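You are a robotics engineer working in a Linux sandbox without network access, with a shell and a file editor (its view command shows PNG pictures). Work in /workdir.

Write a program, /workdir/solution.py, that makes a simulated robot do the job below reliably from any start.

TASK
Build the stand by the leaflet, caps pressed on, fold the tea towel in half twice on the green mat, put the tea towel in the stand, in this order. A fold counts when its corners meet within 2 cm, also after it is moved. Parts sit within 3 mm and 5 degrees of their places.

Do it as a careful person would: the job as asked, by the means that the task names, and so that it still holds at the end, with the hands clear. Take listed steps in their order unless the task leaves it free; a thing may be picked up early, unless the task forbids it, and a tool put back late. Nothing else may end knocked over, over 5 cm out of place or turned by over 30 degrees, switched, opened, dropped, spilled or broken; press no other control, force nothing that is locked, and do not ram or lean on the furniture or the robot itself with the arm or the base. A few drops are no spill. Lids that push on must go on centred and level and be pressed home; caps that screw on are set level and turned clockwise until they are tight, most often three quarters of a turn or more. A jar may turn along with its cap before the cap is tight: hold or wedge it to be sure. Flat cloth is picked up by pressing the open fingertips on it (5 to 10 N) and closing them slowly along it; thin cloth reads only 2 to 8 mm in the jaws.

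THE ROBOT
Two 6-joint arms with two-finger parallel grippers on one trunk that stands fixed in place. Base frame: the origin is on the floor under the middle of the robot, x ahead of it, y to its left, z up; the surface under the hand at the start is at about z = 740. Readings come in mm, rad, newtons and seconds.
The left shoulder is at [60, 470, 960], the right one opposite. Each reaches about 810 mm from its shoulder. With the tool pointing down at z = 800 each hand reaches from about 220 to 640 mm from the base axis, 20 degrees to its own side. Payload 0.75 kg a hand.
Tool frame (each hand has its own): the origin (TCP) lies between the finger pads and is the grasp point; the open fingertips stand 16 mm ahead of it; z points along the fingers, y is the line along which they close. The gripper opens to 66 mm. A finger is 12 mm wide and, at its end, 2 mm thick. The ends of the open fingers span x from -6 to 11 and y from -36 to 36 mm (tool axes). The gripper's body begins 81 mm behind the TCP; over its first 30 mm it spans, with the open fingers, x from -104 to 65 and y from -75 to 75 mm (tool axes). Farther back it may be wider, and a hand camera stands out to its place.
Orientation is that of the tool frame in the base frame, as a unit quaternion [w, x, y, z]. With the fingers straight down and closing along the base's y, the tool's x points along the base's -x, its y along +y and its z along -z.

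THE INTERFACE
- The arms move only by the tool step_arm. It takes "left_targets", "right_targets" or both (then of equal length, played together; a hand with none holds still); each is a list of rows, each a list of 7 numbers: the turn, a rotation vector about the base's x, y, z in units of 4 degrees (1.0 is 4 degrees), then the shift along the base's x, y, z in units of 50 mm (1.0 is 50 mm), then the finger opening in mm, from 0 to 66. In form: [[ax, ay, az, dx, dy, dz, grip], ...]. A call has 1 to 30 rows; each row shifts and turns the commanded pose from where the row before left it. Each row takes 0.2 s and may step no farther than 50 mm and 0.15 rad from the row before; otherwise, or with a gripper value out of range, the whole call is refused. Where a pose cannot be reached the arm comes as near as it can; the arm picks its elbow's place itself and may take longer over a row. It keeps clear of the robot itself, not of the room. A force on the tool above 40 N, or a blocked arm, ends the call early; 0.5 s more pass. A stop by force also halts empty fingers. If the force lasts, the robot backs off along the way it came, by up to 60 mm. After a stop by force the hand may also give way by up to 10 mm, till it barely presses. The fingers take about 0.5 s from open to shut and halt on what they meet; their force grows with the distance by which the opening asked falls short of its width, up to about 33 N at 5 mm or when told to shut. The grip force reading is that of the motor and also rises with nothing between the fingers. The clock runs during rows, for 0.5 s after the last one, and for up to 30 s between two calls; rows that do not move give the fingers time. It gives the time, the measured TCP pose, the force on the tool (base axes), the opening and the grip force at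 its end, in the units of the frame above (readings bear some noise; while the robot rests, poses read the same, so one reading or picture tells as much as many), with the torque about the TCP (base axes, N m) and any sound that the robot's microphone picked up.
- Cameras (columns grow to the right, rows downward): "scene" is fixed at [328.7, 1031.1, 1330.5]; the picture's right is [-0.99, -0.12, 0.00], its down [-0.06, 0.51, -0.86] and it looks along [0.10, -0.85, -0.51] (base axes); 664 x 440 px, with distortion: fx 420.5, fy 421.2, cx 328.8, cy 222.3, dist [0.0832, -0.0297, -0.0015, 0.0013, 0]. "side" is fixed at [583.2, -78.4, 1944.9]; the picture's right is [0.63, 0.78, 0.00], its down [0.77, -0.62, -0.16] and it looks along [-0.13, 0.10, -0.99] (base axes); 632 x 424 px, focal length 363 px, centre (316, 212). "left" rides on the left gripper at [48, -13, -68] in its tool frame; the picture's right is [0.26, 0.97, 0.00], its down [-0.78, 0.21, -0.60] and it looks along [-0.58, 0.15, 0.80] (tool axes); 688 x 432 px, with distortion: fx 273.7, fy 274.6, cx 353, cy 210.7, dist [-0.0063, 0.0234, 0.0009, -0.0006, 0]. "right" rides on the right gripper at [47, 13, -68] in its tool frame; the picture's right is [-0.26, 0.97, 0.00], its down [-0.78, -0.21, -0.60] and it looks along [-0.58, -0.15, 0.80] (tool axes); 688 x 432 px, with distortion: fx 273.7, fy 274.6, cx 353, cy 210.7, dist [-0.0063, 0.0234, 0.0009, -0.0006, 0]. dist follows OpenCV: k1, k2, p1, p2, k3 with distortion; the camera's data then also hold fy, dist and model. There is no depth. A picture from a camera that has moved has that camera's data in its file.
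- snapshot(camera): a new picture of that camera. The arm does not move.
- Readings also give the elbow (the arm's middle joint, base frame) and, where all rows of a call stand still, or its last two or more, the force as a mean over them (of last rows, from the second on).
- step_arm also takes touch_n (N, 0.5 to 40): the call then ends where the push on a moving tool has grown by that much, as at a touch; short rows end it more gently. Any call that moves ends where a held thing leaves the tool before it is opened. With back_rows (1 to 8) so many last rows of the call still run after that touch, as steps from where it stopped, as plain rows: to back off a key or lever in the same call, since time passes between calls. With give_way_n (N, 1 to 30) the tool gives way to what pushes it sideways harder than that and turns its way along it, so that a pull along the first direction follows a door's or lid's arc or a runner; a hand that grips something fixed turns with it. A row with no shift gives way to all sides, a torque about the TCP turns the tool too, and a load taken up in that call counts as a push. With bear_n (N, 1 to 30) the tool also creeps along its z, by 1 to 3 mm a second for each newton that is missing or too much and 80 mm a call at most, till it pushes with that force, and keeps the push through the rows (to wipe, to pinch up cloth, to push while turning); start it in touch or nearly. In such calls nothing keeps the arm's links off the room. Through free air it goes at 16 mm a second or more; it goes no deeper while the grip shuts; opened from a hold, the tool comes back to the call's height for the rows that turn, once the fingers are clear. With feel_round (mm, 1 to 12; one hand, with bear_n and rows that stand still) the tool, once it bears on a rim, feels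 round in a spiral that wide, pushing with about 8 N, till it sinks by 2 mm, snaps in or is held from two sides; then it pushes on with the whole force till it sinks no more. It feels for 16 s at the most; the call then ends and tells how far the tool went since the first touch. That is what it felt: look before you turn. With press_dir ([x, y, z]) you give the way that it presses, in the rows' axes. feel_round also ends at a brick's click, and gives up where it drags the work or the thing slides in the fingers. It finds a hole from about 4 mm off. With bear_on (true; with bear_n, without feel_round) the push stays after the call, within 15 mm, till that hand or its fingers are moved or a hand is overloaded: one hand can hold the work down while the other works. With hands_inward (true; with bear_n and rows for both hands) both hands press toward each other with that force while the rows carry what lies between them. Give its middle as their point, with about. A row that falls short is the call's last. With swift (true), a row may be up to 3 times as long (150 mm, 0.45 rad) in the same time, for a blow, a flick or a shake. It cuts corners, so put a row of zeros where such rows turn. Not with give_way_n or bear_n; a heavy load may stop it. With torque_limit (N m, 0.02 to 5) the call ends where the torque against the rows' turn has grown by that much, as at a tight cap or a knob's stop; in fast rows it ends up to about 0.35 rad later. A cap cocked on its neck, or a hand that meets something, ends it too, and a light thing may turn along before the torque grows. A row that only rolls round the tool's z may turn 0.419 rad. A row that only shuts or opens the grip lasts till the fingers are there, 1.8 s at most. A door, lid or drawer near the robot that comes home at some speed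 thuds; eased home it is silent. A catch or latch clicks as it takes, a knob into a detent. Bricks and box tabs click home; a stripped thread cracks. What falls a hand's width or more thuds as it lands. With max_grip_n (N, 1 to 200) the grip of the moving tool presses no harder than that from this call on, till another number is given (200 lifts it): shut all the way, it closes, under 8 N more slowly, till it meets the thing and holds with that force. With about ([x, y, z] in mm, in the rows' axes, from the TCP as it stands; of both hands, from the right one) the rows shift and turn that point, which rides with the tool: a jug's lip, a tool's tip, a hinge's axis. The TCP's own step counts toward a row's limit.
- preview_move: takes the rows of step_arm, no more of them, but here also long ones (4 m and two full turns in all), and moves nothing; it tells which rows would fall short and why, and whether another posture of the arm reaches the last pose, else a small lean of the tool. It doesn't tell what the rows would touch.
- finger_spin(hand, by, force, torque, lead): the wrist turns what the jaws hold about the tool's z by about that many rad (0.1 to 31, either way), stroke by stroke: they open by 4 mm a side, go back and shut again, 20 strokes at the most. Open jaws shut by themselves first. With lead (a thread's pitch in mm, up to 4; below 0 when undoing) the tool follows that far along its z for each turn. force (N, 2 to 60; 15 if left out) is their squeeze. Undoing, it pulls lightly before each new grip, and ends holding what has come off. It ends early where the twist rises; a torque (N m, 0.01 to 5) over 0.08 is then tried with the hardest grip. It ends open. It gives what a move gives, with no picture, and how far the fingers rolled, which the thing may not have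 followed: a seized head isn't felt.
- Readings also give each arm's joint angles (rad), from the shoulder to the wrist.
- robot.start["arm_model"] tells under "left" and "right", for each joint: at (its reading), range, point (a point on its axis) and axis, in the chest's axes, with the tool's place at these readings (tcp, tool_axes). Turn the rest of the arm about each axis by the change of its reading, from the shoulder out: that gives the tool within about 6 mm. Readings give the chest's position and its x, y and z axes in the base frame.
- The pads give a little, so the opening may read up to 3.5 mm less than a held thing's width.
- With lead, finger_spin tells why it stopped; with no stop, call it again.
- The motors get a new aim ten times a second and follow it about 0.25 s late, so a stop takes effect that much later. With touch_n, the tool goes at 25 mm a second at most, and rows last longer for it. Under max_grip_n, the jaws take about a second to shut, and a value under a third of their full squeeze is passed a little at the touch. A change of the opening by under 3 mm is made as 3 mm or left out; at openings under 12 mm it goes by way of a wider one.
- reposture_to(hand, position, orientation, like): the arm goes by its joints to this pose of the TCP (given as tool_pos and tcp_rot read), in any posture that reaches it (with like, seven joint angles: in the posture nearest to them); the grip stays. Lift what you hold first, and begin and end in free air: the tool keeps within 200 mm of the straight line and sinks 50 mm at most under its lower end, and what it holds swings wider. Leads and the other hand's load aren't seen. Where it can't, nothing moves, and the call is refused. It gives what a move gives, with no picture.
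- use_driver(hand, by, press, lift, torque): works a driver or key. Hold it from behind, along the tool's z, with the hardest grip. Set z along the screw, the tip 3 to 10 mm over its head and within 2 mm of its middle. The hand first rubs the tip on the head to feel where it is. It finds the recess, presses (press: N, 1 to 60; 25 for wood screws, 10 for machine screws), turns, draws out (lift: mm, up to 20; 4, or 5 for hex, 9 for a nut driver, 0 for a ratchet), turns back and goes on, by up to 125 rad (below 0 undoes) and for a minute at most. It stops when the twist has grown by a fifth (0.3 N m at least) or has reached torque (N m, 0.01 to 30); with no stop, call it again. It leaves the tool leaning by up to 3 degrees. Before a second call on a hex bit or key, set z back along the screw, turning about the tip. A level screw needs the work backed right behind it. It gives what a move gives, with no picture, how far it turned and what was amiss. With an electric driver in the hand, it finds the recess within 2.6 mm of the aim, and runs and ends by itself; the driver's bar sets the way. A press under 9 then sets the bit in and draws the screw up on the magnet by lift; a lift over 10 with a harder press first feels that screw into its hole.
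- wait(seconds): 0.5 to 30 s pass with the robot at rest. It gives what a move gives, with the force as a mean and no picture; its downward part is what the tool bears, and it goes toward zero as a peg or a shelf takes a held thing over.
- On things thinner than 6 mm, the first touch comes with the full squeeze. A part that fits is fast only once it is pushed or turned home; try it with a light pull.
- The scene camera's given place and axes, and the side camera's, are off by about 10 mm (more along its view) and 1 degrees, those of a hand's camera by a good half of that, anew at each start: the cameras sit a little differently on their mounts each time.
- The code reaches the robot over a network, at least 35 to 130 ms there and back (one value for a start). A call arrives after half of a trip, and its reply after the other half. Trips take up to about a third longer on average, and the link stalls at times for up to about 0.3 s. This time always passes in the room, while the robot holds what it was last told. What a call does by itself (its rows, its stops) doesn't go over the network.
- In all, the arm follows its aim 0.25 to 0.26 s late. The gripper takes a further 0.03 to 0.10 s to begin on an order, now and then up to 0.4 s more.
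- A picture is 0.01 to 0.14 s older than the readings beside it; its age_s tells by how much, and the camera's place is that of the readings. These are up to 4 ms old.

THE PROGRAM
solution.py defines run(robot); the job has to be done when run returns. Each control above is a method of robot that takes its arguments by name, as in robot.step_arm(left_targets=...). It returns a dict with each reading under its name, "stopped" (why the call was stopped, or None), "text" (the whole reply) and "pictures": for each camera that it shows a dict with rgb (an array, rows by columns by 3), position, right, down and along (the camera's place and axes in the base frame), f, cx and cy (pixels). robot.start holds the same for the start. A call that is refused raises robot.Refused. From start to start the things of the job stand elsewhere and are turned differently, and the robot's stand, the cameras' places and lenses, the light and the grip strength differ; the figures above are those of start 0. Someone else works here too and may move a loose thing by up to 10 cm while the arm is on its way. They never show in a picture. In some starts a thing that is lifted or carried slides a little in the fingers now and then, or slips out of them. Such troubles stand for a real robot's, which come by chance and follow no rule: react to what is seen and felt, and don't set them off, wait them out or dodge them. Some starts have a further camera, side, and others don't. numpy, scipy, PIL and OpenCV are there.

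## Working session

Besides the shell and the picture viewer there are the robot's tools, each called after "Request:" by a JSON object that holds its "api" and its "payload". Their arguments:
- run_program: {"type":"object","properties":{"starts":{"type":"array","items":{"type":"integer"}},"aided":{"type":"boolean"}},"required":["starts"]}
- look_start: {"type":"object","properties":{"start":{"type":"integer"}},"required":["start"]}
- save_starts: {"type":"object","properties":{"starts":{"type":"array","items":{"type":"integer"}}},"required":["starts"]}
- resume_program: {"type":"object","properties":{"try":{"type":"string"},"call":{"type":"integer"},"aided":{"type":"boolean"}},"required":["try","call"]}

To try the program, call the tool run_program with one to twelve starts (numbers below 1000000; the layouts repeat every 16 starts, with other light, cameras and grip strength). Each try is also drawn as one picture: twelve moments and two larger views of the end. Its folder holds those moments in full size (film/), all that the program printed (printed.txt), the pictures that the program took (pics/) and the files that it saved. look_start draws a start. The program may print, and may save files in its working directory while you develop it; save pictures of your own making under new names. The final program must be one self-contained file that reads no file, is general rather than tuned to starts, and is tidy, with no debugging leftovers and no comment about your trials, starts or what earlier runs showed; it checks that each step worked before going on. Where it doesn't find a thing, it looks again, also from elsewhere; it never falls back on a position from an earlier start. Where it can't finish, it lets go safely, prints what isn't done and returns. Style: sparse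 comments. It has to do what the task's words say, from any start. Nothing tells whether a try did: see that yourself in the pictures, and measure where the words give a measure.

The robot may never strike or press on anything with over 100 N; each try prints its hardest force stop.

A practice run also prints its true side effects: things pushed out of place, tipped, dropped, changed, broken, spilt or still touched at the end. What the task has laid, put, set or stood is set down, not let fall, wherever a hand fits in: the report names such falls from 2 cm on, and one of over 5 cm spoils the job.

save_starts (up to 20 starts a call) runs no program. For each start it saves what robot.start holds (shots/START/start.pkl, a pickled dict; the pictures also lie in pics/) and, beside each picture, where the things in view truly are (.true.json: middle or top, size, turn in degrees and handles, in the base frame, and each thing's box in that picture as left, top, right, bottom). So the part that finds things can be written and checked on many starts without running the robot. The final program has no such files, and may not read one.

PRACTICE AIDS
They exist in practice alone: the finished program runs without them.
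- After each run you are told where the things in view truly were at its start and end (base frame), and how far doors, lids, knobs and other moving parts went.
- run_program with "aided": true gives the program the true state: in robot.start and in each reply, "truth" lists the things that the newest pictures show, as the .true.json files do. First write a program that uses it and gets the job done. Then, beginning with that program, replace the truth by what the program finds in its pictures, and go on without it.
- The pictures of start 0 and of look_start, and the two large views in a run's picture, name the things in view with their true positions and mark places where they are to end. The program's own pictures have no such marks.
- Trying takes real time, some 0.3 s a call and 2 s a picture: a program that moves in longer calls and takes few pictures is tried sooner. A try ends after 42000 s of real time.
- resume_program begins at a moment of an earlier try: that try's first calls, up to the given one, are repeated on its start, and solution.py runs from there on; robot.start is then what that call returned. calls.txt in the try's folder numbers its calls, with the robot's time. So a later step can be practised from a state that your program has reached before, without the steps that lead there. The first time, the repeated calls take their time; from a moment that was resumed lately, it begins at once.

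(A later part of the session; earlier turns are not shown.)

```bash
cd /workdir && wc -l src/*.py && cat src/g_build.py
```

```text
   116 src/a_geom.py
   314 src/b_arm.py
   222 src/c_shot.py
   129 src/d_fit.py
   411 src/e_find.py
   128 src/f_hand.py
   509 src/g_build.py
   466 src/h_towel.py
    44 src/i_run.py
  2339 total


# ---------------------------------------------------------------- building the stand

MIDDLE, ROOMY = np.array([[430.0, 0.0, CLOTH], [390.0, -30.0, CLOTH + 2]])
ACROSS = rz(np.pi / 2)
LEAFLET = [(LONG, frame([0, -DOWEL_Y, 0])), (LONG, frame([0, DOWEL_Y, 0])),
           (SHORT, frame([DOWEL_X, 0, 11], ACROSS)), (SHORT, frame([-DOWEL_X, 0, 11], ACROSS)),
           (LONG, frame([0, -DOWEL_Y, 22])), (LONG, frame([0, DOWEL_Y, 22])),
           (SHORT, frame([DOWEL_X, 0, 33], ACROSS)), (SHORT, frame([-DOWEL_X, 0, 33], ACROSS)),
           (BOARD, frame([DOWEL_X, 0, 44], ACROSS))]
CAP_SEATS = np.array([[-DOWEL_X, y, SLATS_TOP + CAP_HEIGHT / 2] for y in (-DOWEL_Y, DOWEL_Y)])
CARRY = {'left': TABLE + 50, 'right': BASE + WOOD_TOP + 22}
LEFT_VIEWS = ((300, 420, 5), (410, 330, 5), (520, 430, 5), (640, 350, 12), (750, 400, 25))
RIGHT_VIEWS = ((330, -430, 5), (500, -380, 5))
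LEFT_SIDE, RIGHT_SIDE, BOTH_SIDES = ((200, 60), (900, 780)), ((180, -780), (820, -100)), ((180, -780), (900, 780))
PECKS = np.array([[0, 0, 0], [0, 0, 0], [0, 2, 0], [0, -2, 0], [-2, 0, 0], [2, 0, 0]])


def spine(bar, pose):
    return apply(pose, np.linspace(*bar.holes, 40)[2:-2])


def side_lean(arm, pose):
    """How far the hand has to lean across a slat at pose to reach it."""
    grip = leaned(arm, tool_pose(pose[:3, 3] + TIP * UP, bearing(pose[:, 0])), pose[:3, 3], margin=0.03)
    return np.arcsin(abs(grip[2, 1]))


def holds_on_edge(arm):
    return arm.opening < (SLAT_HEIGHT + SLAT_WIDTH) / 2 - 1


class Builder(Hands):
    """Puts the stand together. The left hand passes the parts to the right one by laying them on the mat."""

    def __init__(self, robot):
        super().__init__(robot)
        self.mat = self.swap = self.stand = self.board = None
        self.slats, self.caps, self.built, self.capped = [], [], [], []
        self.troubled, self.misses = False, 0
        self.trials = []  #dev

    def prepare(self):
        shots = []
        for arm in self.arms:
            self.resync(arm, tool_pose(arm.shoulder + [260, 0, 40], 0))
        for arm in self.arms:
            for pose in calibration_poses(arm, MIDDLE):
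                self.move(arm, pose)
                shots.append(self.shoot(arm, 'cal'))
            self.rest(arm)
        if calibrate(self.arms, shots, MIDDLE) > 1:
            raise Trouble('the hand cameras could not be calibrated')
        self.mat = find_mat(shots)
        self.swap = np.array([self.mat[0, 3] - 154, 0.3 * self.mat[1, 3], TABLE])

    def survey(self, arm, views):
        return [self.look(arm, np.array([x, y, TRAY]), 0, 370, 10, tilt, 'survey') for x, y, tilt in views]

    def survey_parts(self):
        """Finds the loose slats and caps; after a trouble they may lie anywhere."""
        shots, region = self.survey(self.left, LEFT_VIEWS), BOTH_SIDES if self.troubled else LEFT_SIDE
        for arm, views in zip(self.arms, ((), RIGHT_VIEWS)) if self.troubled else ():
            shots += self.survey(arm, [(x, arm.side * 130, 8) for x in (600, 450, 300)] + list(views))
            self.rest(arm)
        fitted = [apply(spot, points) for bar, spot in self.built for points in bar.shape.corners]
        shots = [shot.without(fitted + [seat + points for seat in CAP_SEATS for points in CAP], self.stand) for shot in shots]
        self.slats, self.caps = find_slats(shots, *region), find_caps(shots, *region)
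        say('SLATS', *['%s(%d,%d,%d)%.2f' % (bar.name[0], *pose[:3, 3], merit) for bar, pose, merit in self.slats], np.array(self.caps).ravel())  #dev
        return shots

    def tipped_slat(self, bar, shots):
        """The pose of a slat of that kind that lies on its edge, if too few lie flat and there is one."""
        flat = [slat for slat in self.slats if slat[2] > max(0.7, 0.8 * self.slats[0][2])]
        if sum(part[0] is bar for part in flat + self.built) < 4:
            guesses = distinct(flat + [guess for shot in shots for guess in tipped_guesses(shot, TIPPED[bar])])
            for guess in [pose for kind, pose, _ in guesses if kind.tipped][:5]:
                arm = self.nearer_arm(guess[:3, 3])
                try:
                    return self.measure(arm, TIPPED[bar], guess)
                except Trouble:
                    self.rest(arm)
        return None

    def nearer_arm(self, spot):
        return self.left if spot[1] > -20 else self.right

    def survey_stand(self):
        shots = self.survey(self.right, RIGHT_VIEWS)
        pose, reds = find_stand(shots, self.mat, SLAT_HEIGHT * (len(self.built) // 2), *RIGHT_SIDE)
        if reds < 0.3:
            raise Trouble('the base of the stand was not found')
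        self.stand = pose
        return shots

    def stand_shape(self):
        corners = [apply(spot, block) for bar, spot in self.built for block in bar.shape.blocks]
        return stand_shape([(pair.min(0), pair.max(0)) for pair in corners] + [(seat - 11, seat + 11) for seat in self.capped])

    def measure_stand(self, bar=None, held=None):
        """Brings the stand's pose up to date from two close views."""
        for surveyed in (False, True):
            ahead = bearing(self.stand[:, 0])
            shots = [self.look(self.right, apply(self.stand, spot), ahead + turn, 270, 12, tilt, 'stand')
                     for spot, turn, tilt in (([-100, 60, 0], -0.2, 16), ([100, -60, 0], 1.5, 18))]
            if bar:
                shots = [shot.without(bar.shape.corners, shot.tool @ held) for shot in shots]
            shape = self.stand_shape()
            pose = search(shape, self.stand, shots, np.array([6, 6, 0, 0, 0, 2]))
            pose, support = fit(shape, pose, shots, np.array([3, 3, 1, 0.1, 0.1, 1]))
            say('STAND', pose[:3, 3], float(deg(bearing(pose[:, 0]))), support, 'moved', (inverse(self.stand) @ pose)[:3, 3], deg(turn_of(inverse(self.stand) @ pose)))  #dev
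            keep('stand', self.calls, pose, len(self.built))  #dev
            if support > (0.45 if surveyed or norm((pose - self.stand)[:2, 3]) < 3 else 0.6):
                self.stand = pose
                return shots
            self.survey_stand()
        raise Trouble('the stand was not found')

    def check_stand(self, bar, held):
        """One more look at the stand, with the hand turned as it is for a long slat."""
        shot = self.look(self.right, apply(self.stand, [-100, 60, 0]), bearing(self.stand[:, 0]) - 0.2, 230, 12, 16, 'check')
        shot = shot.without(bar.shape.corners, shot.tool @ held)
        pose, support = fit(self.stand_shape(), self.stand, [shot], np.array([1, 1, 0.1, 0.05, 0.05, 0.3]))
        say('   check', support, (inverse(self.stand) @ pose)[:3, 3])  #dev
        if support < 0.5 or norm((pose - self.stand)[:2, 3]) > 2:
            self.measure_stand(bar, held)
        elif bar is LONG:
            self.stand = pose

    def measure(self, arm, bar, guess):
        """The pose of the bar that lies nearest to guess."""
        for _ in range(3):
            centre, shots = apply(guess, [0, 0, SLAT_HEIGHT]), []
            for view in ((230, 9, 35), (260, 9, 28)) if bar.tipped else ((190, 9, 9), (250, 9, 20), (330, 22, 15)):
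                shots.append(self.look(arm, centre, handy(arm, centre, bearing(guess[:, 1])), *view, tag='bar'))
                if bar is BOARD:
                    found = [find_board(shots[-1], guess)]
                elif bar.tipped:
                    found = [find_tipped(shots[-1], bar, guess)]
                else:
                    found = [slat[1:] for slat in find_slats(shots, centre[:2] - 220, centre[:2] + 220) if slat[0] is bar]
                found = [option for option in found if norm(option[0][:2, 3] - centre[:2]) < 130]
                pose, merit = min(found or [(guess, 0)], key=lambda option: norm(option[0][:2, 3] - centre[:2]))
                say('BAR', bar.name, pose[:3, 3], float(deg(bearing(pose[:, 0]))), float(merit), len(found))  #dev
                if merit > (0.55 if bar is BOARD else 0.7):
                    break
            if merit < 0.45:
                break
            if norm(pose[:2, 3] - centre[:2]) < 20:
                return pose
            guess = pose
        raise Trouble(f'a {bar.name} is not where it was')

    def take(self, arm, bar, pose):
        """Grips a bar in its middle; returns its pose in the hand."""
        tips = apply(pose, [0, 0, SIGN_TOP - 22 if bar is BOARD else 3.5])
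        grip = tool_pose(tips + TIP * UP, handy(arm, tips, bearing(pose[:, 0])))
        grip = leaned(arm, grip, tips, margin=0.03)
        grip = raised(grip, 6 * np.abs(grip[2, :2]).sum())
        width = self.grasp(arm, grip, 22 if bar is BOARD else 38 if bar.tipped else 32)
        say('TAKE', arm.name, bar.name, width, (inverse(arm.pose) @ pose)[:3, 3], deg(np.arcsin(grip[2, :2])))  #dev
        if not (4.5 < width < 9.5 if bar is BOARD else 7.5 < width < 19.5):
            self.let_go(arm)
            raise Trouble(f'the {arm.name} hand missed a {bar.name}')
        return squared(inverse(arm.pose) @ pose)

    def put(self, arm, held, pose, height, *by_way_of):
        """Sets the held thing down at pose, carrying it at the given height."""
        tool = pose @ inverse(held)
        self.travel(arm, *by_way_of, raised(tool, height - pose[2, 3]), raised(tool, 20), height=height + (tool - pose)[2, 3])
        self.lower(arm, tool)
        self.let_go(arm)

    def lay_on_swap(self, arm, held):
        """A tipped slat is set down where the hand has room to lean, so far that it settles on its face."""
        pose = frame(ROOMY if holds_on_edge(arm) else self.swap, rz(np.sign(held[0, 0]) * arm.side * np.pi / 2))
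        place = frame(ROOMY + [12, 0, 7], ry(-rad(46)) @ pose[:3, :3]) if holds_on_edge(arm) else pose
        clear_of_leaflet = shifted(arm.goal, [min(self.mat[0, 3] + 20 - arm.goal[0, 3], 0), 0, CARRY[arm.name] + held[2, 3] - arm.goal[2, 3]])
        self.put(arm, held, place, CARRY[arm.name], *[clear_of_leaflet] * (arm is self.left))
        return pose

    def park_board(self):
        """Takes the price board out between the dowels to a bare spot of the table."""
        arm, shots = self.right, self.survey_stand()
        pose = self.measure(arm, BOARD, self.stand @ frame(axes=ACROSS) if self.board is None else self.board)
        footprint = [[x, y, 0] for x in range(-120, 121, 10) for y in (-20, 0, 20)]
        spots = [raised(self.stand @ frame([x, y, 0]), TABLE - BASE) for x, y in ((0, -190), (40, -190), (80, -190), (0, -170))]
        spot = max(spots, key=lambda spot: min(share_of(WOOD, apply(spot, footprint), shots), 0.95))
        held = self.take(arm, BOARD, pose)
        spot = spot if held[0, 0] < 0 else spot @ HALF_TURN
        between = np.abs(apply(inverse(self.stand) @ pose, BOARD.holes)[:, 0]).max() < 70
        height = BASE + 12 if between else CARRY[arm.name]
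        gate = at_height(spots[0][:3, 3], height + held[2, 3])
        try:
            self.put(arm, held, spot, height, *(frame(gate, tool[:3, :3]) for tool in (arm.goal, spot @ inverse(held))))
        finally:
            level = BASE if apply(inverse(self.stand), arm.goal[:3, 3])[1] > -113 else TABLE
            self.board = frame(at_height(arm.goal[:3, 3], level), rz(bearing((arm.goal @ held)[:, 0])))
        self.measure_stand()

    def bring_near(self, arm, bar, pose):
        """Rakes a slat toward the robot with the shut fingers until it can be gripped, as far as the table is bare."""
        centre, heading = pose[:3, 3], arm.natural_heading(pose[:3, 3])
        ahead = toward(heading + wrap(bearing(pose[:, 1]) - heading, np.pi))
        shot, by = self.look(arm, centre - 125 * ahead, heading, 260, 4, 4, 'lane'), -20 * ahead
        while norm(by) < 120 and side_lean(arm, shifted(pose, by)) > rad(11):
            lane = apply(shifted(pose, by - 24 * ahead - SLAT_HEIGHT * UP), np.linspace(*bar.holes * [1.1, 1, 1], 40))
            if share_of(WOOD, lane, [shot]) < 0.93:
                break
            by -= 5 * ahead
        points = [centre + 16 * ahead + 3 * UP + share * by for share in (0, 0.3, 0.6, 1)]
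        hook = [tip_pose(point, heading, least_pitch(arm, point, heading, 0.08, 45)) for point in points]
        self.travel(arm, raised(hook[0], 45), raised(hook[0], 18), opening=0)
        self.settle(arm, within=2)
        self.move_together({arm: hook[:1]}, speed=30, push={arm: -2 * UP})
        say('DRAG', centre, by, apply(arm.pose, TIP * UP) - apply(arm.goal, TIP * UP), arm.force); self.shoot(arm, 'rake')  #dev
        self.move_together({arm: hook[1:]}, speed=40, push={arm: -2 * UP})
        self.move(arm, raised(shifted(hook[-1], 6 * ahead), 50), speed=100)
        self.jaws(arm, OPEN)
        return shifted(pose, by)

    def pass_slat(self, bar):
        """Lays a slat of that kind where the right hand takes it: a tipped or stray one first, else the nearest."""
        if not any(slat[0] is bar for slat in self.slats):
            shots = self.survey_parts()
            pose = self.tipped_slat(bar, shots) if self.troubled else None
            if pose is not None:
                return self.hand_over(TIPPED[bar], pose)
        ranks = {k: (merit < 0.75, pose[1, 3] > 130, norm(pose[:2, 3] - self.left.shoulder[:2]))
                 for k, (kind, pose, merit) in enumerate(self.slats) if kind is bar}
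        if not ranks:
            raise Trouble(f'no {bar.name} was found')
        pose = self.slats.pop(min(ranks, key=ranks.get))[1]
        if norm(pose[:2, 3] - self.swap[:2]) < 30:
            return pose
        arm = self.nearer_arm(pose[:3, 3])
        pose = self.measure(arm, bar, pose)
        for _ in range(3):
            if side_lean(arm, pose) < rad(17):
                break
            pose = self.measure(arm, bar, self.bring_near(arm, bar, pose))
        return self.hand_over(bar, pose)

    def hand_over(self, bar, pose):
        arm = self.nearer_arm(pose[:3, 3])
        pose = self.lay_on_swap(arm, self.take(arm, bar, pose))
        self.rest(arm)
        return pose

    def take_to_mount(self, bar, guess):
        """The right hand takes a bar; returns its exact pose in the hand and a picture of it there."""
        arm = self.right
        pose = self.measure(arm, bar, guess)
        if pose[:3, 0] @ guess[:3, 0] < 0:
            pose = pose @ HALF_TURN
        held = self.take(arm, bar, pose)
        if bar is not BOARD and holds_on_edge(arm):
            return self.take_to_mount(bar, self.lay_on_swap(arm, held))
        shot = self.shoot(arm, 'ref')
        pose, support = fit(bar.shape, shot.tool @ held, [shot], np.array([0.01, 1, 0.1, 0.1, 0.1, 0.5]))
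        held = inverse(shot.tool) @ pose
        say('HELD', held[:3, 3], float(deg(wrap(bearing(held[:, 0]), np.pi))), deg(held[2, :2]), support)  #dev
        if support < 0.3 and bar is not BOARD:
            raise Trouble(f'a {bar.name} does not lie in the hand as it should')
        return held, shot

    def wiggle(self, arm, held, depth, bias):
        """Sinks by depth while the ends of the held bar wander, so that each hole passes over its dowel."""
        start, rows = arm.goal, []
        for k in range(1, 41):
            wrist = frame(-HAND * UP, spin(held[:3, 1] * rad(0.65) * np.sin(np.pi * k / 10))) @ frame(HAND * UP)
            swing = held @ frame(axes=rz(rad(1.3) * np.sin(np.pi * k / 4))) @ inverse(held)
            rows.append(arm.reading_for(raised(start, -depth * k / 40) @ wrist @ swing) + bias)
        arm.goal = raised(start, -depth)
        return self.send({arm: rows})

    def mount(self, bar, spot, held, before):
        """Threads the held bar on its dowels, the taller one first, and lowers it; False if it is still in the hand."""
        arm, ends = self.right, bar.holes * [1, 1, 0]
        tool = self.stand @ spot @ inverse(held)
        if bar is not BOARD and tool[:3, 0] @ toward(handy(arm, tool[:3, 3], heading_of(tool))) > 0:
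            spot = spot @ HALF_TURN
        tops = np.where(apply(spot, ends)[:, 0] > 0, WOOD_TOP, RED_TOP)

        def pivot(tag):
            return pivot_in_hand(before, self.shoot(arm, tag), bar, held)

        def heights(angle):
            return apply(inverse(self.stand) @ arm.pose @ pivoted(held, angle), ends)[:, 2]

        self.check_stand(bar, held)
        place = self.stand @ shifted(spot, PECKS[self.misses % len(PECKS)])
        aim = raised(place, tops.max() - spot[2, 3]) @ inverse(held)
        self.travel(arm, raised(aim, 20), height=aim[2, 3] + 20)
        bias, (angle, slid) = self.home_in(arm, raised(aim, 6), within=0.55), pivot('hover')
        seat = raised(arm.goal, (place @ inverse(held) - arm.goal)[2, 3])
        at = (apply(inverse(self.stand) @ arm.pose @ held, ends) - apply(spot, ends))[:, :2].ravel()  #dev
        if slid:
            say('SLID')  #dev
            self.move(arm, raised(aim, 30))
            return False
        for top in np.unique(tops)[::-1]:
            stopped = self.wiggle(arm, held, heights(angle)[tops == top].max() - top + 6, bias)
            if not stopped and heights(angle).min() > top - 4.5 and bar is not LONG:
                self.press(arm, [6, 10], aim[2, 3] - 4)
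            angle, _ = pivot('engaged')
            say('PECK', bar.name, self.misses, heights(angle) - tops, float(deg(angle)), at, (apply(inverse(self.stand) @ arm.pose @ held, ends) - apply(spot, ends))[:, :2].ravel(), arm.force)  #dev
            if stopped or heights(angle)[tops == top].max() > top - 2:
                self.misses += 1
                self.move(arm, raised(arm.goal, aim[2, 3] + 35 - arm.goal[2, 3]), speed=60)
                if arm.force[2] > -5.5 or abs(pivot('lifted')[0]) < rad(6):
                    return False
                self.move(arm, raised(aim, -6), speed=60)
                break
        else:
            self.sink(arm, [raised(seat, -2)], bias, 3.0)
            if heights(angle).mean() > spot[2, 3] + 2:
                self.press(arm, [6, 10], seat[2, 3] + 1)
        say('SEAT', heights(0) - spot[2, 3], arm.force, (inverse(self.stand @ spot) @ arm.pose @ held)[:3, 3])  #dev
        seated = heights(0).mean() < spot[2, 3] + 4
        if bar is BOARD and not seated:
            self.misses += 1
            self.move(arm, raised(arm.goal, aim[2, 3] + 35 - arm.goal[2, 3]), speed=60)
            return False
        self.let_go(arm)
        if not seated:
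            raise Trouble(f'a {bar.name} sticks on its dowels')
        return True

    def add(self, count):
        """Puts on the part that the leaflet has after so many others."""
        bar, spot = LEAFLET[count]
        if len(self.built) == count:
            self.misses = 0
            guess = self.board if bar is BOARD else self.pass_slat(bar)
            for _ in range(10):
                held, before = self.take_to_mount(bar, guess)
                if self.mount(bar, spot, held, before):
                    break
                if bar is BOARD:
                    self.put(self.right, held, self.right.taken @ held, CARRY['right'])
                else:
                    guess = self.lay_on_swap(self.right, held)
                self.measure_stand()
            else:
                raise Trouble(f'a {bar.name} does not go on its dowels')
            self.built.append((bar, spot))
        shots = self.measure_stand()
        share = share_of(bar.colour, spine(bar, self.stand @ spot), shots)
        _, support = fit(bar.shape, self.stand @ spot, shots, np.array([1, 1, 1, 0.1, 0.1, 0.3]))
        say('BUILT', len(self.built), float(share), float(support), 'call', self.calls)  #dev
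        if support + 0.3 * share < 0.58:
            self.built.pop()
            raise Trouble(f'a {bar.name} is not in its place')

    def measure_cap(self, arm, spot, least=0.8):
        """The pose of the cap near spot, and how well it fits."""
        for _ in range(3):
            heading = arm.natural_heading(spot)
            shots = [self.look(arm, spot, heading, 160, 14, 12, 'cap')]
            found = find_caps(shots, spot[:2] - 130, spot[:2] + 130)
            if not found:
                break
            aimed, spot = spot, min(found, key=lambda cap: norm(cap - spot))
            if norm(aimed - spot) < 25:
                shots.append(self.look(arm, spot, heading - arm.side * 0.5, 190, 14, 38, 'cap'))
                pose, overlap = cap_pose(shots, spot)
                say('CAP', pose[:3, 3], pose[:3, 2], overlap)  #dev
                if overlap > least:
                    return pose, overlap
        raise Trouble('a cap is not where it was')

    def take_cap(self, arm, pose, grip):
        width = self.grasp(arm, grip, 38)
        say('TAKE cap', width, (inverse(arm.pose) @ pose)[:3, 3], deg(np.arcsin(grip[2, :2])))  #dev
        if not 19 < width < 25:
            self.let_go(arm)
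            raise Trouble(f'the {arm.name} hand missed a cap')
        held = inverse(arm.pose) @ pose
        held[1, 3] = 0
        return held

    def take_upright_cap(self, arm, pose):
        tips = pose[:3, 3] - 4.5 * UP
        grip = leaned(arm, tool_pose(tips + TIP * UP, arm.natural_heading(tips)), pose[:3, 3] + 3 * UP, margin=0.01)
        return self.take_cap(arm, frame(pose[:3, 3], rz(heading_of(grip))), grip)

    def put_cap(self, arm, held, tool):
        """Sets the held cap down at the place of tool, with the hand turned that way; it rights itself from a small tilt."""
        axes, heading = (tool @ held)[:3, :3], arm.natural_heading(arm.goal[:3, 3])
        place = frame(tool[:3, 3] - (np.concatenate(CAP) @ axes[2]).min() * UP, axes)
        nearer = arm.shoulder + min(norm((arm.goal[:3, 3] - arm.shoulder)[:2]), 500) * toward(heading)
        self.put(arm, held, place, CARRY[arm.name] + 5, tool_pose(at_height(nearer, CARRY[arm.name] + 20), heading))
        return place[:3, 3]

    def turn_cap(self, arm, pose):
        """Takes a cap that is not upright with the hand leaning one way and sets it down leaning the other."""
        centre, head = pose[:3, 3], pose[:3, 2]
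        heading = bearing(head) if head[2] > -0.9 else arm.natural_heading(centre)
        way = np.sign(toward(heading) @ toward(handy(arm, centre, heading)))
        roomy = centre[0] + 140 * np.cos(heading) > 240
        grip = tool_pose(centre, handy(arm, centre, heading), -way * rad(33) * roomy)
        held = self.take_cap(arm, pose, leaned(arm, shifted(grip, -9 * grip[:3, 2]), centre, margin=0.03))
        return self.put_cap(arm, held, tool_pose(self.swap + [0, arm.side * 100 * (way < 0), 0], -arm.side * np.pi / 2, way * rad(35)))

    def upright_cap(self, arm, spot):
        for _ in range(7):
            pose, _ = self.measure_cap(arm, spot)
            if pose[2, 2] > 0.9:
                return pose
            spot = self.turn_cap(arm, pose)
        raise Trouble('a cap does not stand upright')

    def pass_cap(self):
        """Stands a cap where the right hand takes it."""
        if not self.caps:
            self.survey_parts()
        if not self.caps:
            raise Trouble('no cap was found')
        self.caps.sort(key=lambda spot: norm(spot - self.swap))
        spot = self.caps.pop(0)
        arm = self.nearer_arm(spot)
        pose = self.upright_cap(arm, spot)
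        spot = pose[:3, 3]
        if norm((spot - self.swap)[:2]) > 35:
            held = self.take_upright_cap(arm, pose)
            spot = self.put_cap(arm, held, tool_pose(self.swap, arm.natural_heading(self.swap), min(np.arccos(-held[2, 2]), rad(22))))
        self.rest(arm)
        return spot

    def over_dowel(self, seat, held):
        """The tool's pose in which the held cap stands on top of that seat's dowel."""
        arm = self.right
        for again in (False, True):
            if again:
                self.measure_stand()
            top = apply(self.stand, at_height(seat, RED_TOP))
            heading = arm.natural_heading(top)
            shot = self.look(arm, top, heading, 125, 14, 10, 'stub')
            stub, overlap = match(STUB, frame(top), [shot], [red_near(shot, top - 5 * UP, 12)], [2, 2, 0, 0])
            if overlap > 0.7:
                break
        cap = shot.tool @ held
        seen, covers = match(CAP, cap, [shot], [red_near(shot, cap[:3, 3], 15)], [1, 1, 0, 0])
        say('STUB', stub[:3, 3] - top, overlap, 'in hand', (inverse(cap) @ seen)[:3, 3], covers)  #dev
        if overlap < 0.7 or covers < 0.75 or norm((seen - cap)[:3, 3]) > 4:
            raise Trouble('a cap or its dowel is not where it was')
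        return frame(stub[:3, 3] + CAP_HEIGHT / 2 * UP, rz(heading - arm.side * CAMERA_TURN)) @ inverse(seen) @ shot.tool

    def set_cap(self, seat):
        """Fetches a cap and feels it onto its dowel. It is only let go once it has sunk."""
        arm = self.right
        held = self.take_upright_cap(arm, self.upright_cap(arm, self.pass_cap()))
        for _ in range(3):
            aim = self.over_dowel(seat, held)
            aim = shifted(aim, self.trials.pop(0) if self.trials else np.zeros(3))  #dev
            self.move(arm, raised(aim, 22))
            bias = self.home_in(arm, raised(aim, 5), within=0.5)
            self.sink(arm, [raised(arm.goal, -4)], bias, 1.0)
            say('   touch', (arm.pose - aim)[:3, 3], arm.force); t = self.clock  #dev
            felt = self.send({arm: [arm.aim] * 3}, bear_n=8, feel_round=4, press_dir=[0, 0, -1])
            say('CAPSUNK', self.clock - t, (arm.pose - aim)[:3, 3], arm.opening, felt)  #dev
            if arm.pose[2, 3] < aim[2, 3] - 3.5 or self.snaps > len(self.capped):
                self.let_go(arm)
                return
            self.move(arm, raised(arm.goal, 30), speed=60)
        raise Trouble('a cap does not go on its dowel')

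    def cap_sits(self, seat):
        """Whether there is a cap on that seat's dowel. A cocked one is squeezed upright, across the way that it was held."""
        arm, place = self.right, apply(self.stand, seat)
        try:
            pose, overlap = self.measure_cap(arm, place, 0.6)
        except Trouble:
            return False
        say('CAPPED', pose[:3, 3] - place, overlap)  #dev
        if norm(pose[:3, 3] - place) > 18:
            return False
        if overlap < 0.86 and self.snaps == len(self.capped):
            self.grasp(arm, tool_pose(place + TIP * UP, arm.natural_heading(place) + np.pi / 2), 50)
            self.let_go(arm)
        return True

    def press_cap(self, seat):
        arm, head = self.right, apply(self.stand, seat + CAP_HEIGHT / 2 * UP)
        above = tool_pose(head + (TIP + 3) * UP, arm.natural_heading(head))
        self.travel(arm, raised(above, 40), raised(above, 14), opening=0)
        self.settle(arm, within=1.5, tries=3)
        self.follow({arm: [above]}, speed=30)
        self.press(arm, [5, 8, 12, 16, 20, 25, 30] if self.snaps == len(self.capped) else [], 0)
        say('PROUD', apply(inverse(self.stand) @ arm.pose, TIP * UP)[2] - SLATS_TOP - CAP_HEIGHT)  #dev
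        self.move(arm, raised(arm.pose, 40), speed=60)
        self.jaws(arm, OPEN)

    def add_cap(self, count):
        """Puts on the cap that comes after so many others. Each snaps once as it goes home."""
        seat = CAP_SEATS[count]
        if len(self.capped) == count:
            if not (self.troubled and self.cap_sits(seat)):
                self.set_cap(seat)
                if not self.cap_sits(seat):
                    raise Trouble('a cap did not stay on its dowel')
            if self.snaps == count:
                self.press_cap(seat)
            if self.snaps == count:
                raise Trouble('a cap is not home')
            self.capped.append(seat)
        self.measure_stand()
```

```bash
cd /workdir && cat src/f_hand.py src/i_run.py
```

```text
# ---------------------------------------------------------------- looking, taking and setting down

CAMERA_TURN = rad(14.5)
CLEAR = TABLE + 145


def leaned(arm, pose, pivot=None, margin=0.1):
    """The pose, leaned away from the shoulder about pivot just enough to be in reach."""
    pivot = pose[:3, 3] if pivot is None else pivot
    axis = toward(arm.natural_heading(pivot) - np.pi / 2)
    for angle in rad(np.arange(0, 60, 2.0)):
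        option = frame(pivot, spin(axis * angle)) @ shifted(pose, -pivot)
        if arm.margin(option) > margin or arm.ik(option)[4] < JOINT_LOW[4] + margin:
            return option
    return pose


def view_pose(arm, target, heading, distance, slant=9.0, tilt=0.0):
    """The camera faces heading and sees target slant degrees below its picture's top, tilt degrees off the vertical."""
    pose = tool_pose(target, heading - arm.side * CAMERA_TURN)
    sight = rz(heading) @ ry(np.pi - rad(slant)) @ UP
    pose = shifted(pose, -distance * sight - pose[:3, :3] @ arm.mount[:3, 3])
    pose = frame(target, spin(toward(heading - np.pi / 2) * rad(tilt - slant))) @ shifted(pose, -target)
    return leaned(arm, pose, target, 0.15)


def tip_pose(point, heading, pitch=0.0):
    """The tool with the lowest corner of its fingertips at point."""
    pose = tool_pose(point, heading, pitch)
    return shifted(pose, -pose[:3, :3] @ [8 * np.tanh(pitch * 8), 0, TIP])


def least_pitch(arm, point, heading, margin=0.12, most=40):
    for pitch in rad(np.arange(0, most + 1, 2.5)):
        if arm.margin(tip_pose(point, heading, pitch)) > margin:
            break
    return pitch


def handy(arm, point, heading):
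    """heading or its opposite, whichever suits the wrist; it is biased toward the middle of the table."""
    best = arm.natural_heading(point) - 0.25 * arm.side
    return best + wrap(heading - best, np.pi)


class Hands(Rig):
    """Moves that serve every kind of part."""

    def travel(self, arm, *poses, height=CLEAR, opening=None):
        """Goes to the first pose over the given height, and on through the others."""
        start, end = arm.goal, poses[0]
        over = [leaned(arm, raised(pose, height - pose[2, 3]), margin=0.0) for pose in (start, end) if pose[2, 3] < height - 1]
        if opening is not None and start[2, 3] < height - 1:
            self.move(arm, over.pop(0))
        arm.grip = arm.grip if opening is None else opening
        self.move(arm, *over, *poses)

    def rest(self, arm):
        self.travel(arm, tool_pose(arm.shoulder + [280, 0, 20], 0))

    def look(self, arm, target, heading, distance, slant=9.0, tilt=9.0, tag=''):
        self.travel(arm, view_pose(arm, target, heading, distance, slant, tilt), opening=OPEN if arm.grip else None)
        return self.shoot(arm, tag)

    def grasp(self, arm, pose, opening):
        """Comes down along the fingers and shuts them; returns the width held."""
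        back = -pose[:3, 2]
        self.travel(arm, shifted(pose, 45 * back), shifted(pose, 22 * back), opening=opening)
        self.settle(arm, within=2.5, tries=2)
        self.lower(arm, pose)
        arm.taken = pose
        return self.jaws(arm, 0)

    def lower(self, arm, pose):
        """Comes down to pose, the last of the way by the readings."""
        self.move(arm, raised(pose, 5), speed=50)
        for _ in range(2):
            left = arm.pose[2, 3] - pose[2, 3]
            if left > 1.2:
                self.sink(arm, [raised(arm.goal, -min(left - 0.3, 7))], arm.aim - arm.reading_for(arm.goal), 4.0)

    def let_go(self, arm, by=14.0):
        self.jaws(arm, min(arm.opening + by, OPEN))
        arm.taken = None
        self.move(arm, leaned(arm, shifted(arm.goal, -30 * arm.goal[:3, 2]), margin=0.0), speed=100)

    def free_hands(self):
        """Puts back what the hands hold and takes them out of the way."""
        for arm in sorted(self.arms, key=lambda arm: arm.taken is not None):
            if arm.taken is not None and self.jaws(arm, 0) > 4:
                self.travel(arm, raised(arm.taken, 20))
                self.lower(arm, arm.taken)
            elif arm.grip < 1 < arm.opening:
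                self.lay_down(arm)
            if arm.grip < 1:
                self.let_go(arm)
            self.rest(arm)

    def lay_down(self, arm):
        """Lowers held cloth until the fingertips are at the table or touch something, and opens wide."""
        with contextlib.suppress(Trouble):
            self.follow({arm: [leaned(arm, raised(arm.goal, TABLE + TIP + 10 - arm.goal[2, 3]))]}, 40, touch_n=12)
        self.let_go(arm, OPEN)

    def sink(self, arm, poses, bias, step):
        """Goes through poses in short rows, with the offset of the aim that home_in has found."""
        rows = []
        for a, b in zip([arm.goal] + poses, poses):
            count = int(norm((b - a)[:3, 3]) / step) + 1
            rows += [arm.reading_for(blend(a, b, (k + 1) / count)) + bias for k in range(count)]
        arm.goal = poses[-1]
        return self.send({arm: rows + rows[-1:]})

    def press(self, arm, forces, floor):
        """Pushes straight down with each force in turn, until the tool is down to floor or something snaps in."""
        bias, snaps = arm.aim - arm.reading_for(arm.goal), self.snaps
        for force in forces:
            arm.goal = frame(at_height(arm.goal[:3, 3], arm.pose[2, 3]), arm.goal[:3, :3])
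            if arm.goal[2, 3] < floor or self.snaps > snaps:
                break
            q = arm.reading_for(arm.goal)
            aim = q + bias + GIVE * arm.torques(q, -force * UP)
            stopped = self.send({arm: [(arm.aim + aim) / 2, aim, aim]})
            say('   press', force, (arm.pose - arm.goal)[:3, 3], deg(turn_of(arm.pose @ inverse(arm.goal))), arm.force)  #dev
            if stopped:
                break


# ---------------------------------------------------------------- the whole job

class Job(Folder):
    def steps(self):
        steps = [('calibrating the hands', self.prepare), ('clearing the base', self.clear_base), ('making room', self.make_room)]
        steps += [(f'part {count + 1} of the stand', functools.partial(self.add, count)) for count in range(len(LEAFLET))]
        steps += [(f'cap {count + 1}', functools.partial(self.add_cap, count)) for count in range(len(CAP_SEATS))]
        return steps + [('the first fold', self.fold_lengthwise), ('the second fold', self.fold_across),
                        ('smoothing the hem', self.smooth), ('matching the corners', self.match_corners),
                        ('putting the towel in the stand', self.stow), ('laying the towel flat', self.tidy),
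                        ('matching the corners again', self.match_again)]

    def make_room(self):
        self.square_towel(22)
        self.free_hands()

    def attempt(self, step):
        """Runs a step; returns what went wrong, if anything did."""
        try:
            step()
        except (Trouble, self.robot.Refused) as trouble:
            say('TROUBLE', self.calls, trouble, '|', *[f.name for f in traceback.extract_tb(trouble.__traceback__)[1:]]); peek(self, 'trouble')  #dev
            return trouble
        return None

    def work(self, steps):
        for done, (name, step) in enumerate(steps):
            for self.troubled in [False] + 5 * [True]:
                trouble = self.attempt(step)
                if trouble is None:
                    break
                self.slats, self.caps = [], []
                self.attempt(self.free_hands)
            else:
                print(f'Stopped at {name}: {trouble}. Not done: {", ".join(name for name, _ in steps[done:])}.')
                return
            checkpoint(self, name)  #dev


def run(robot):
    job = Job(robot)
    job.work(job.steps())
```

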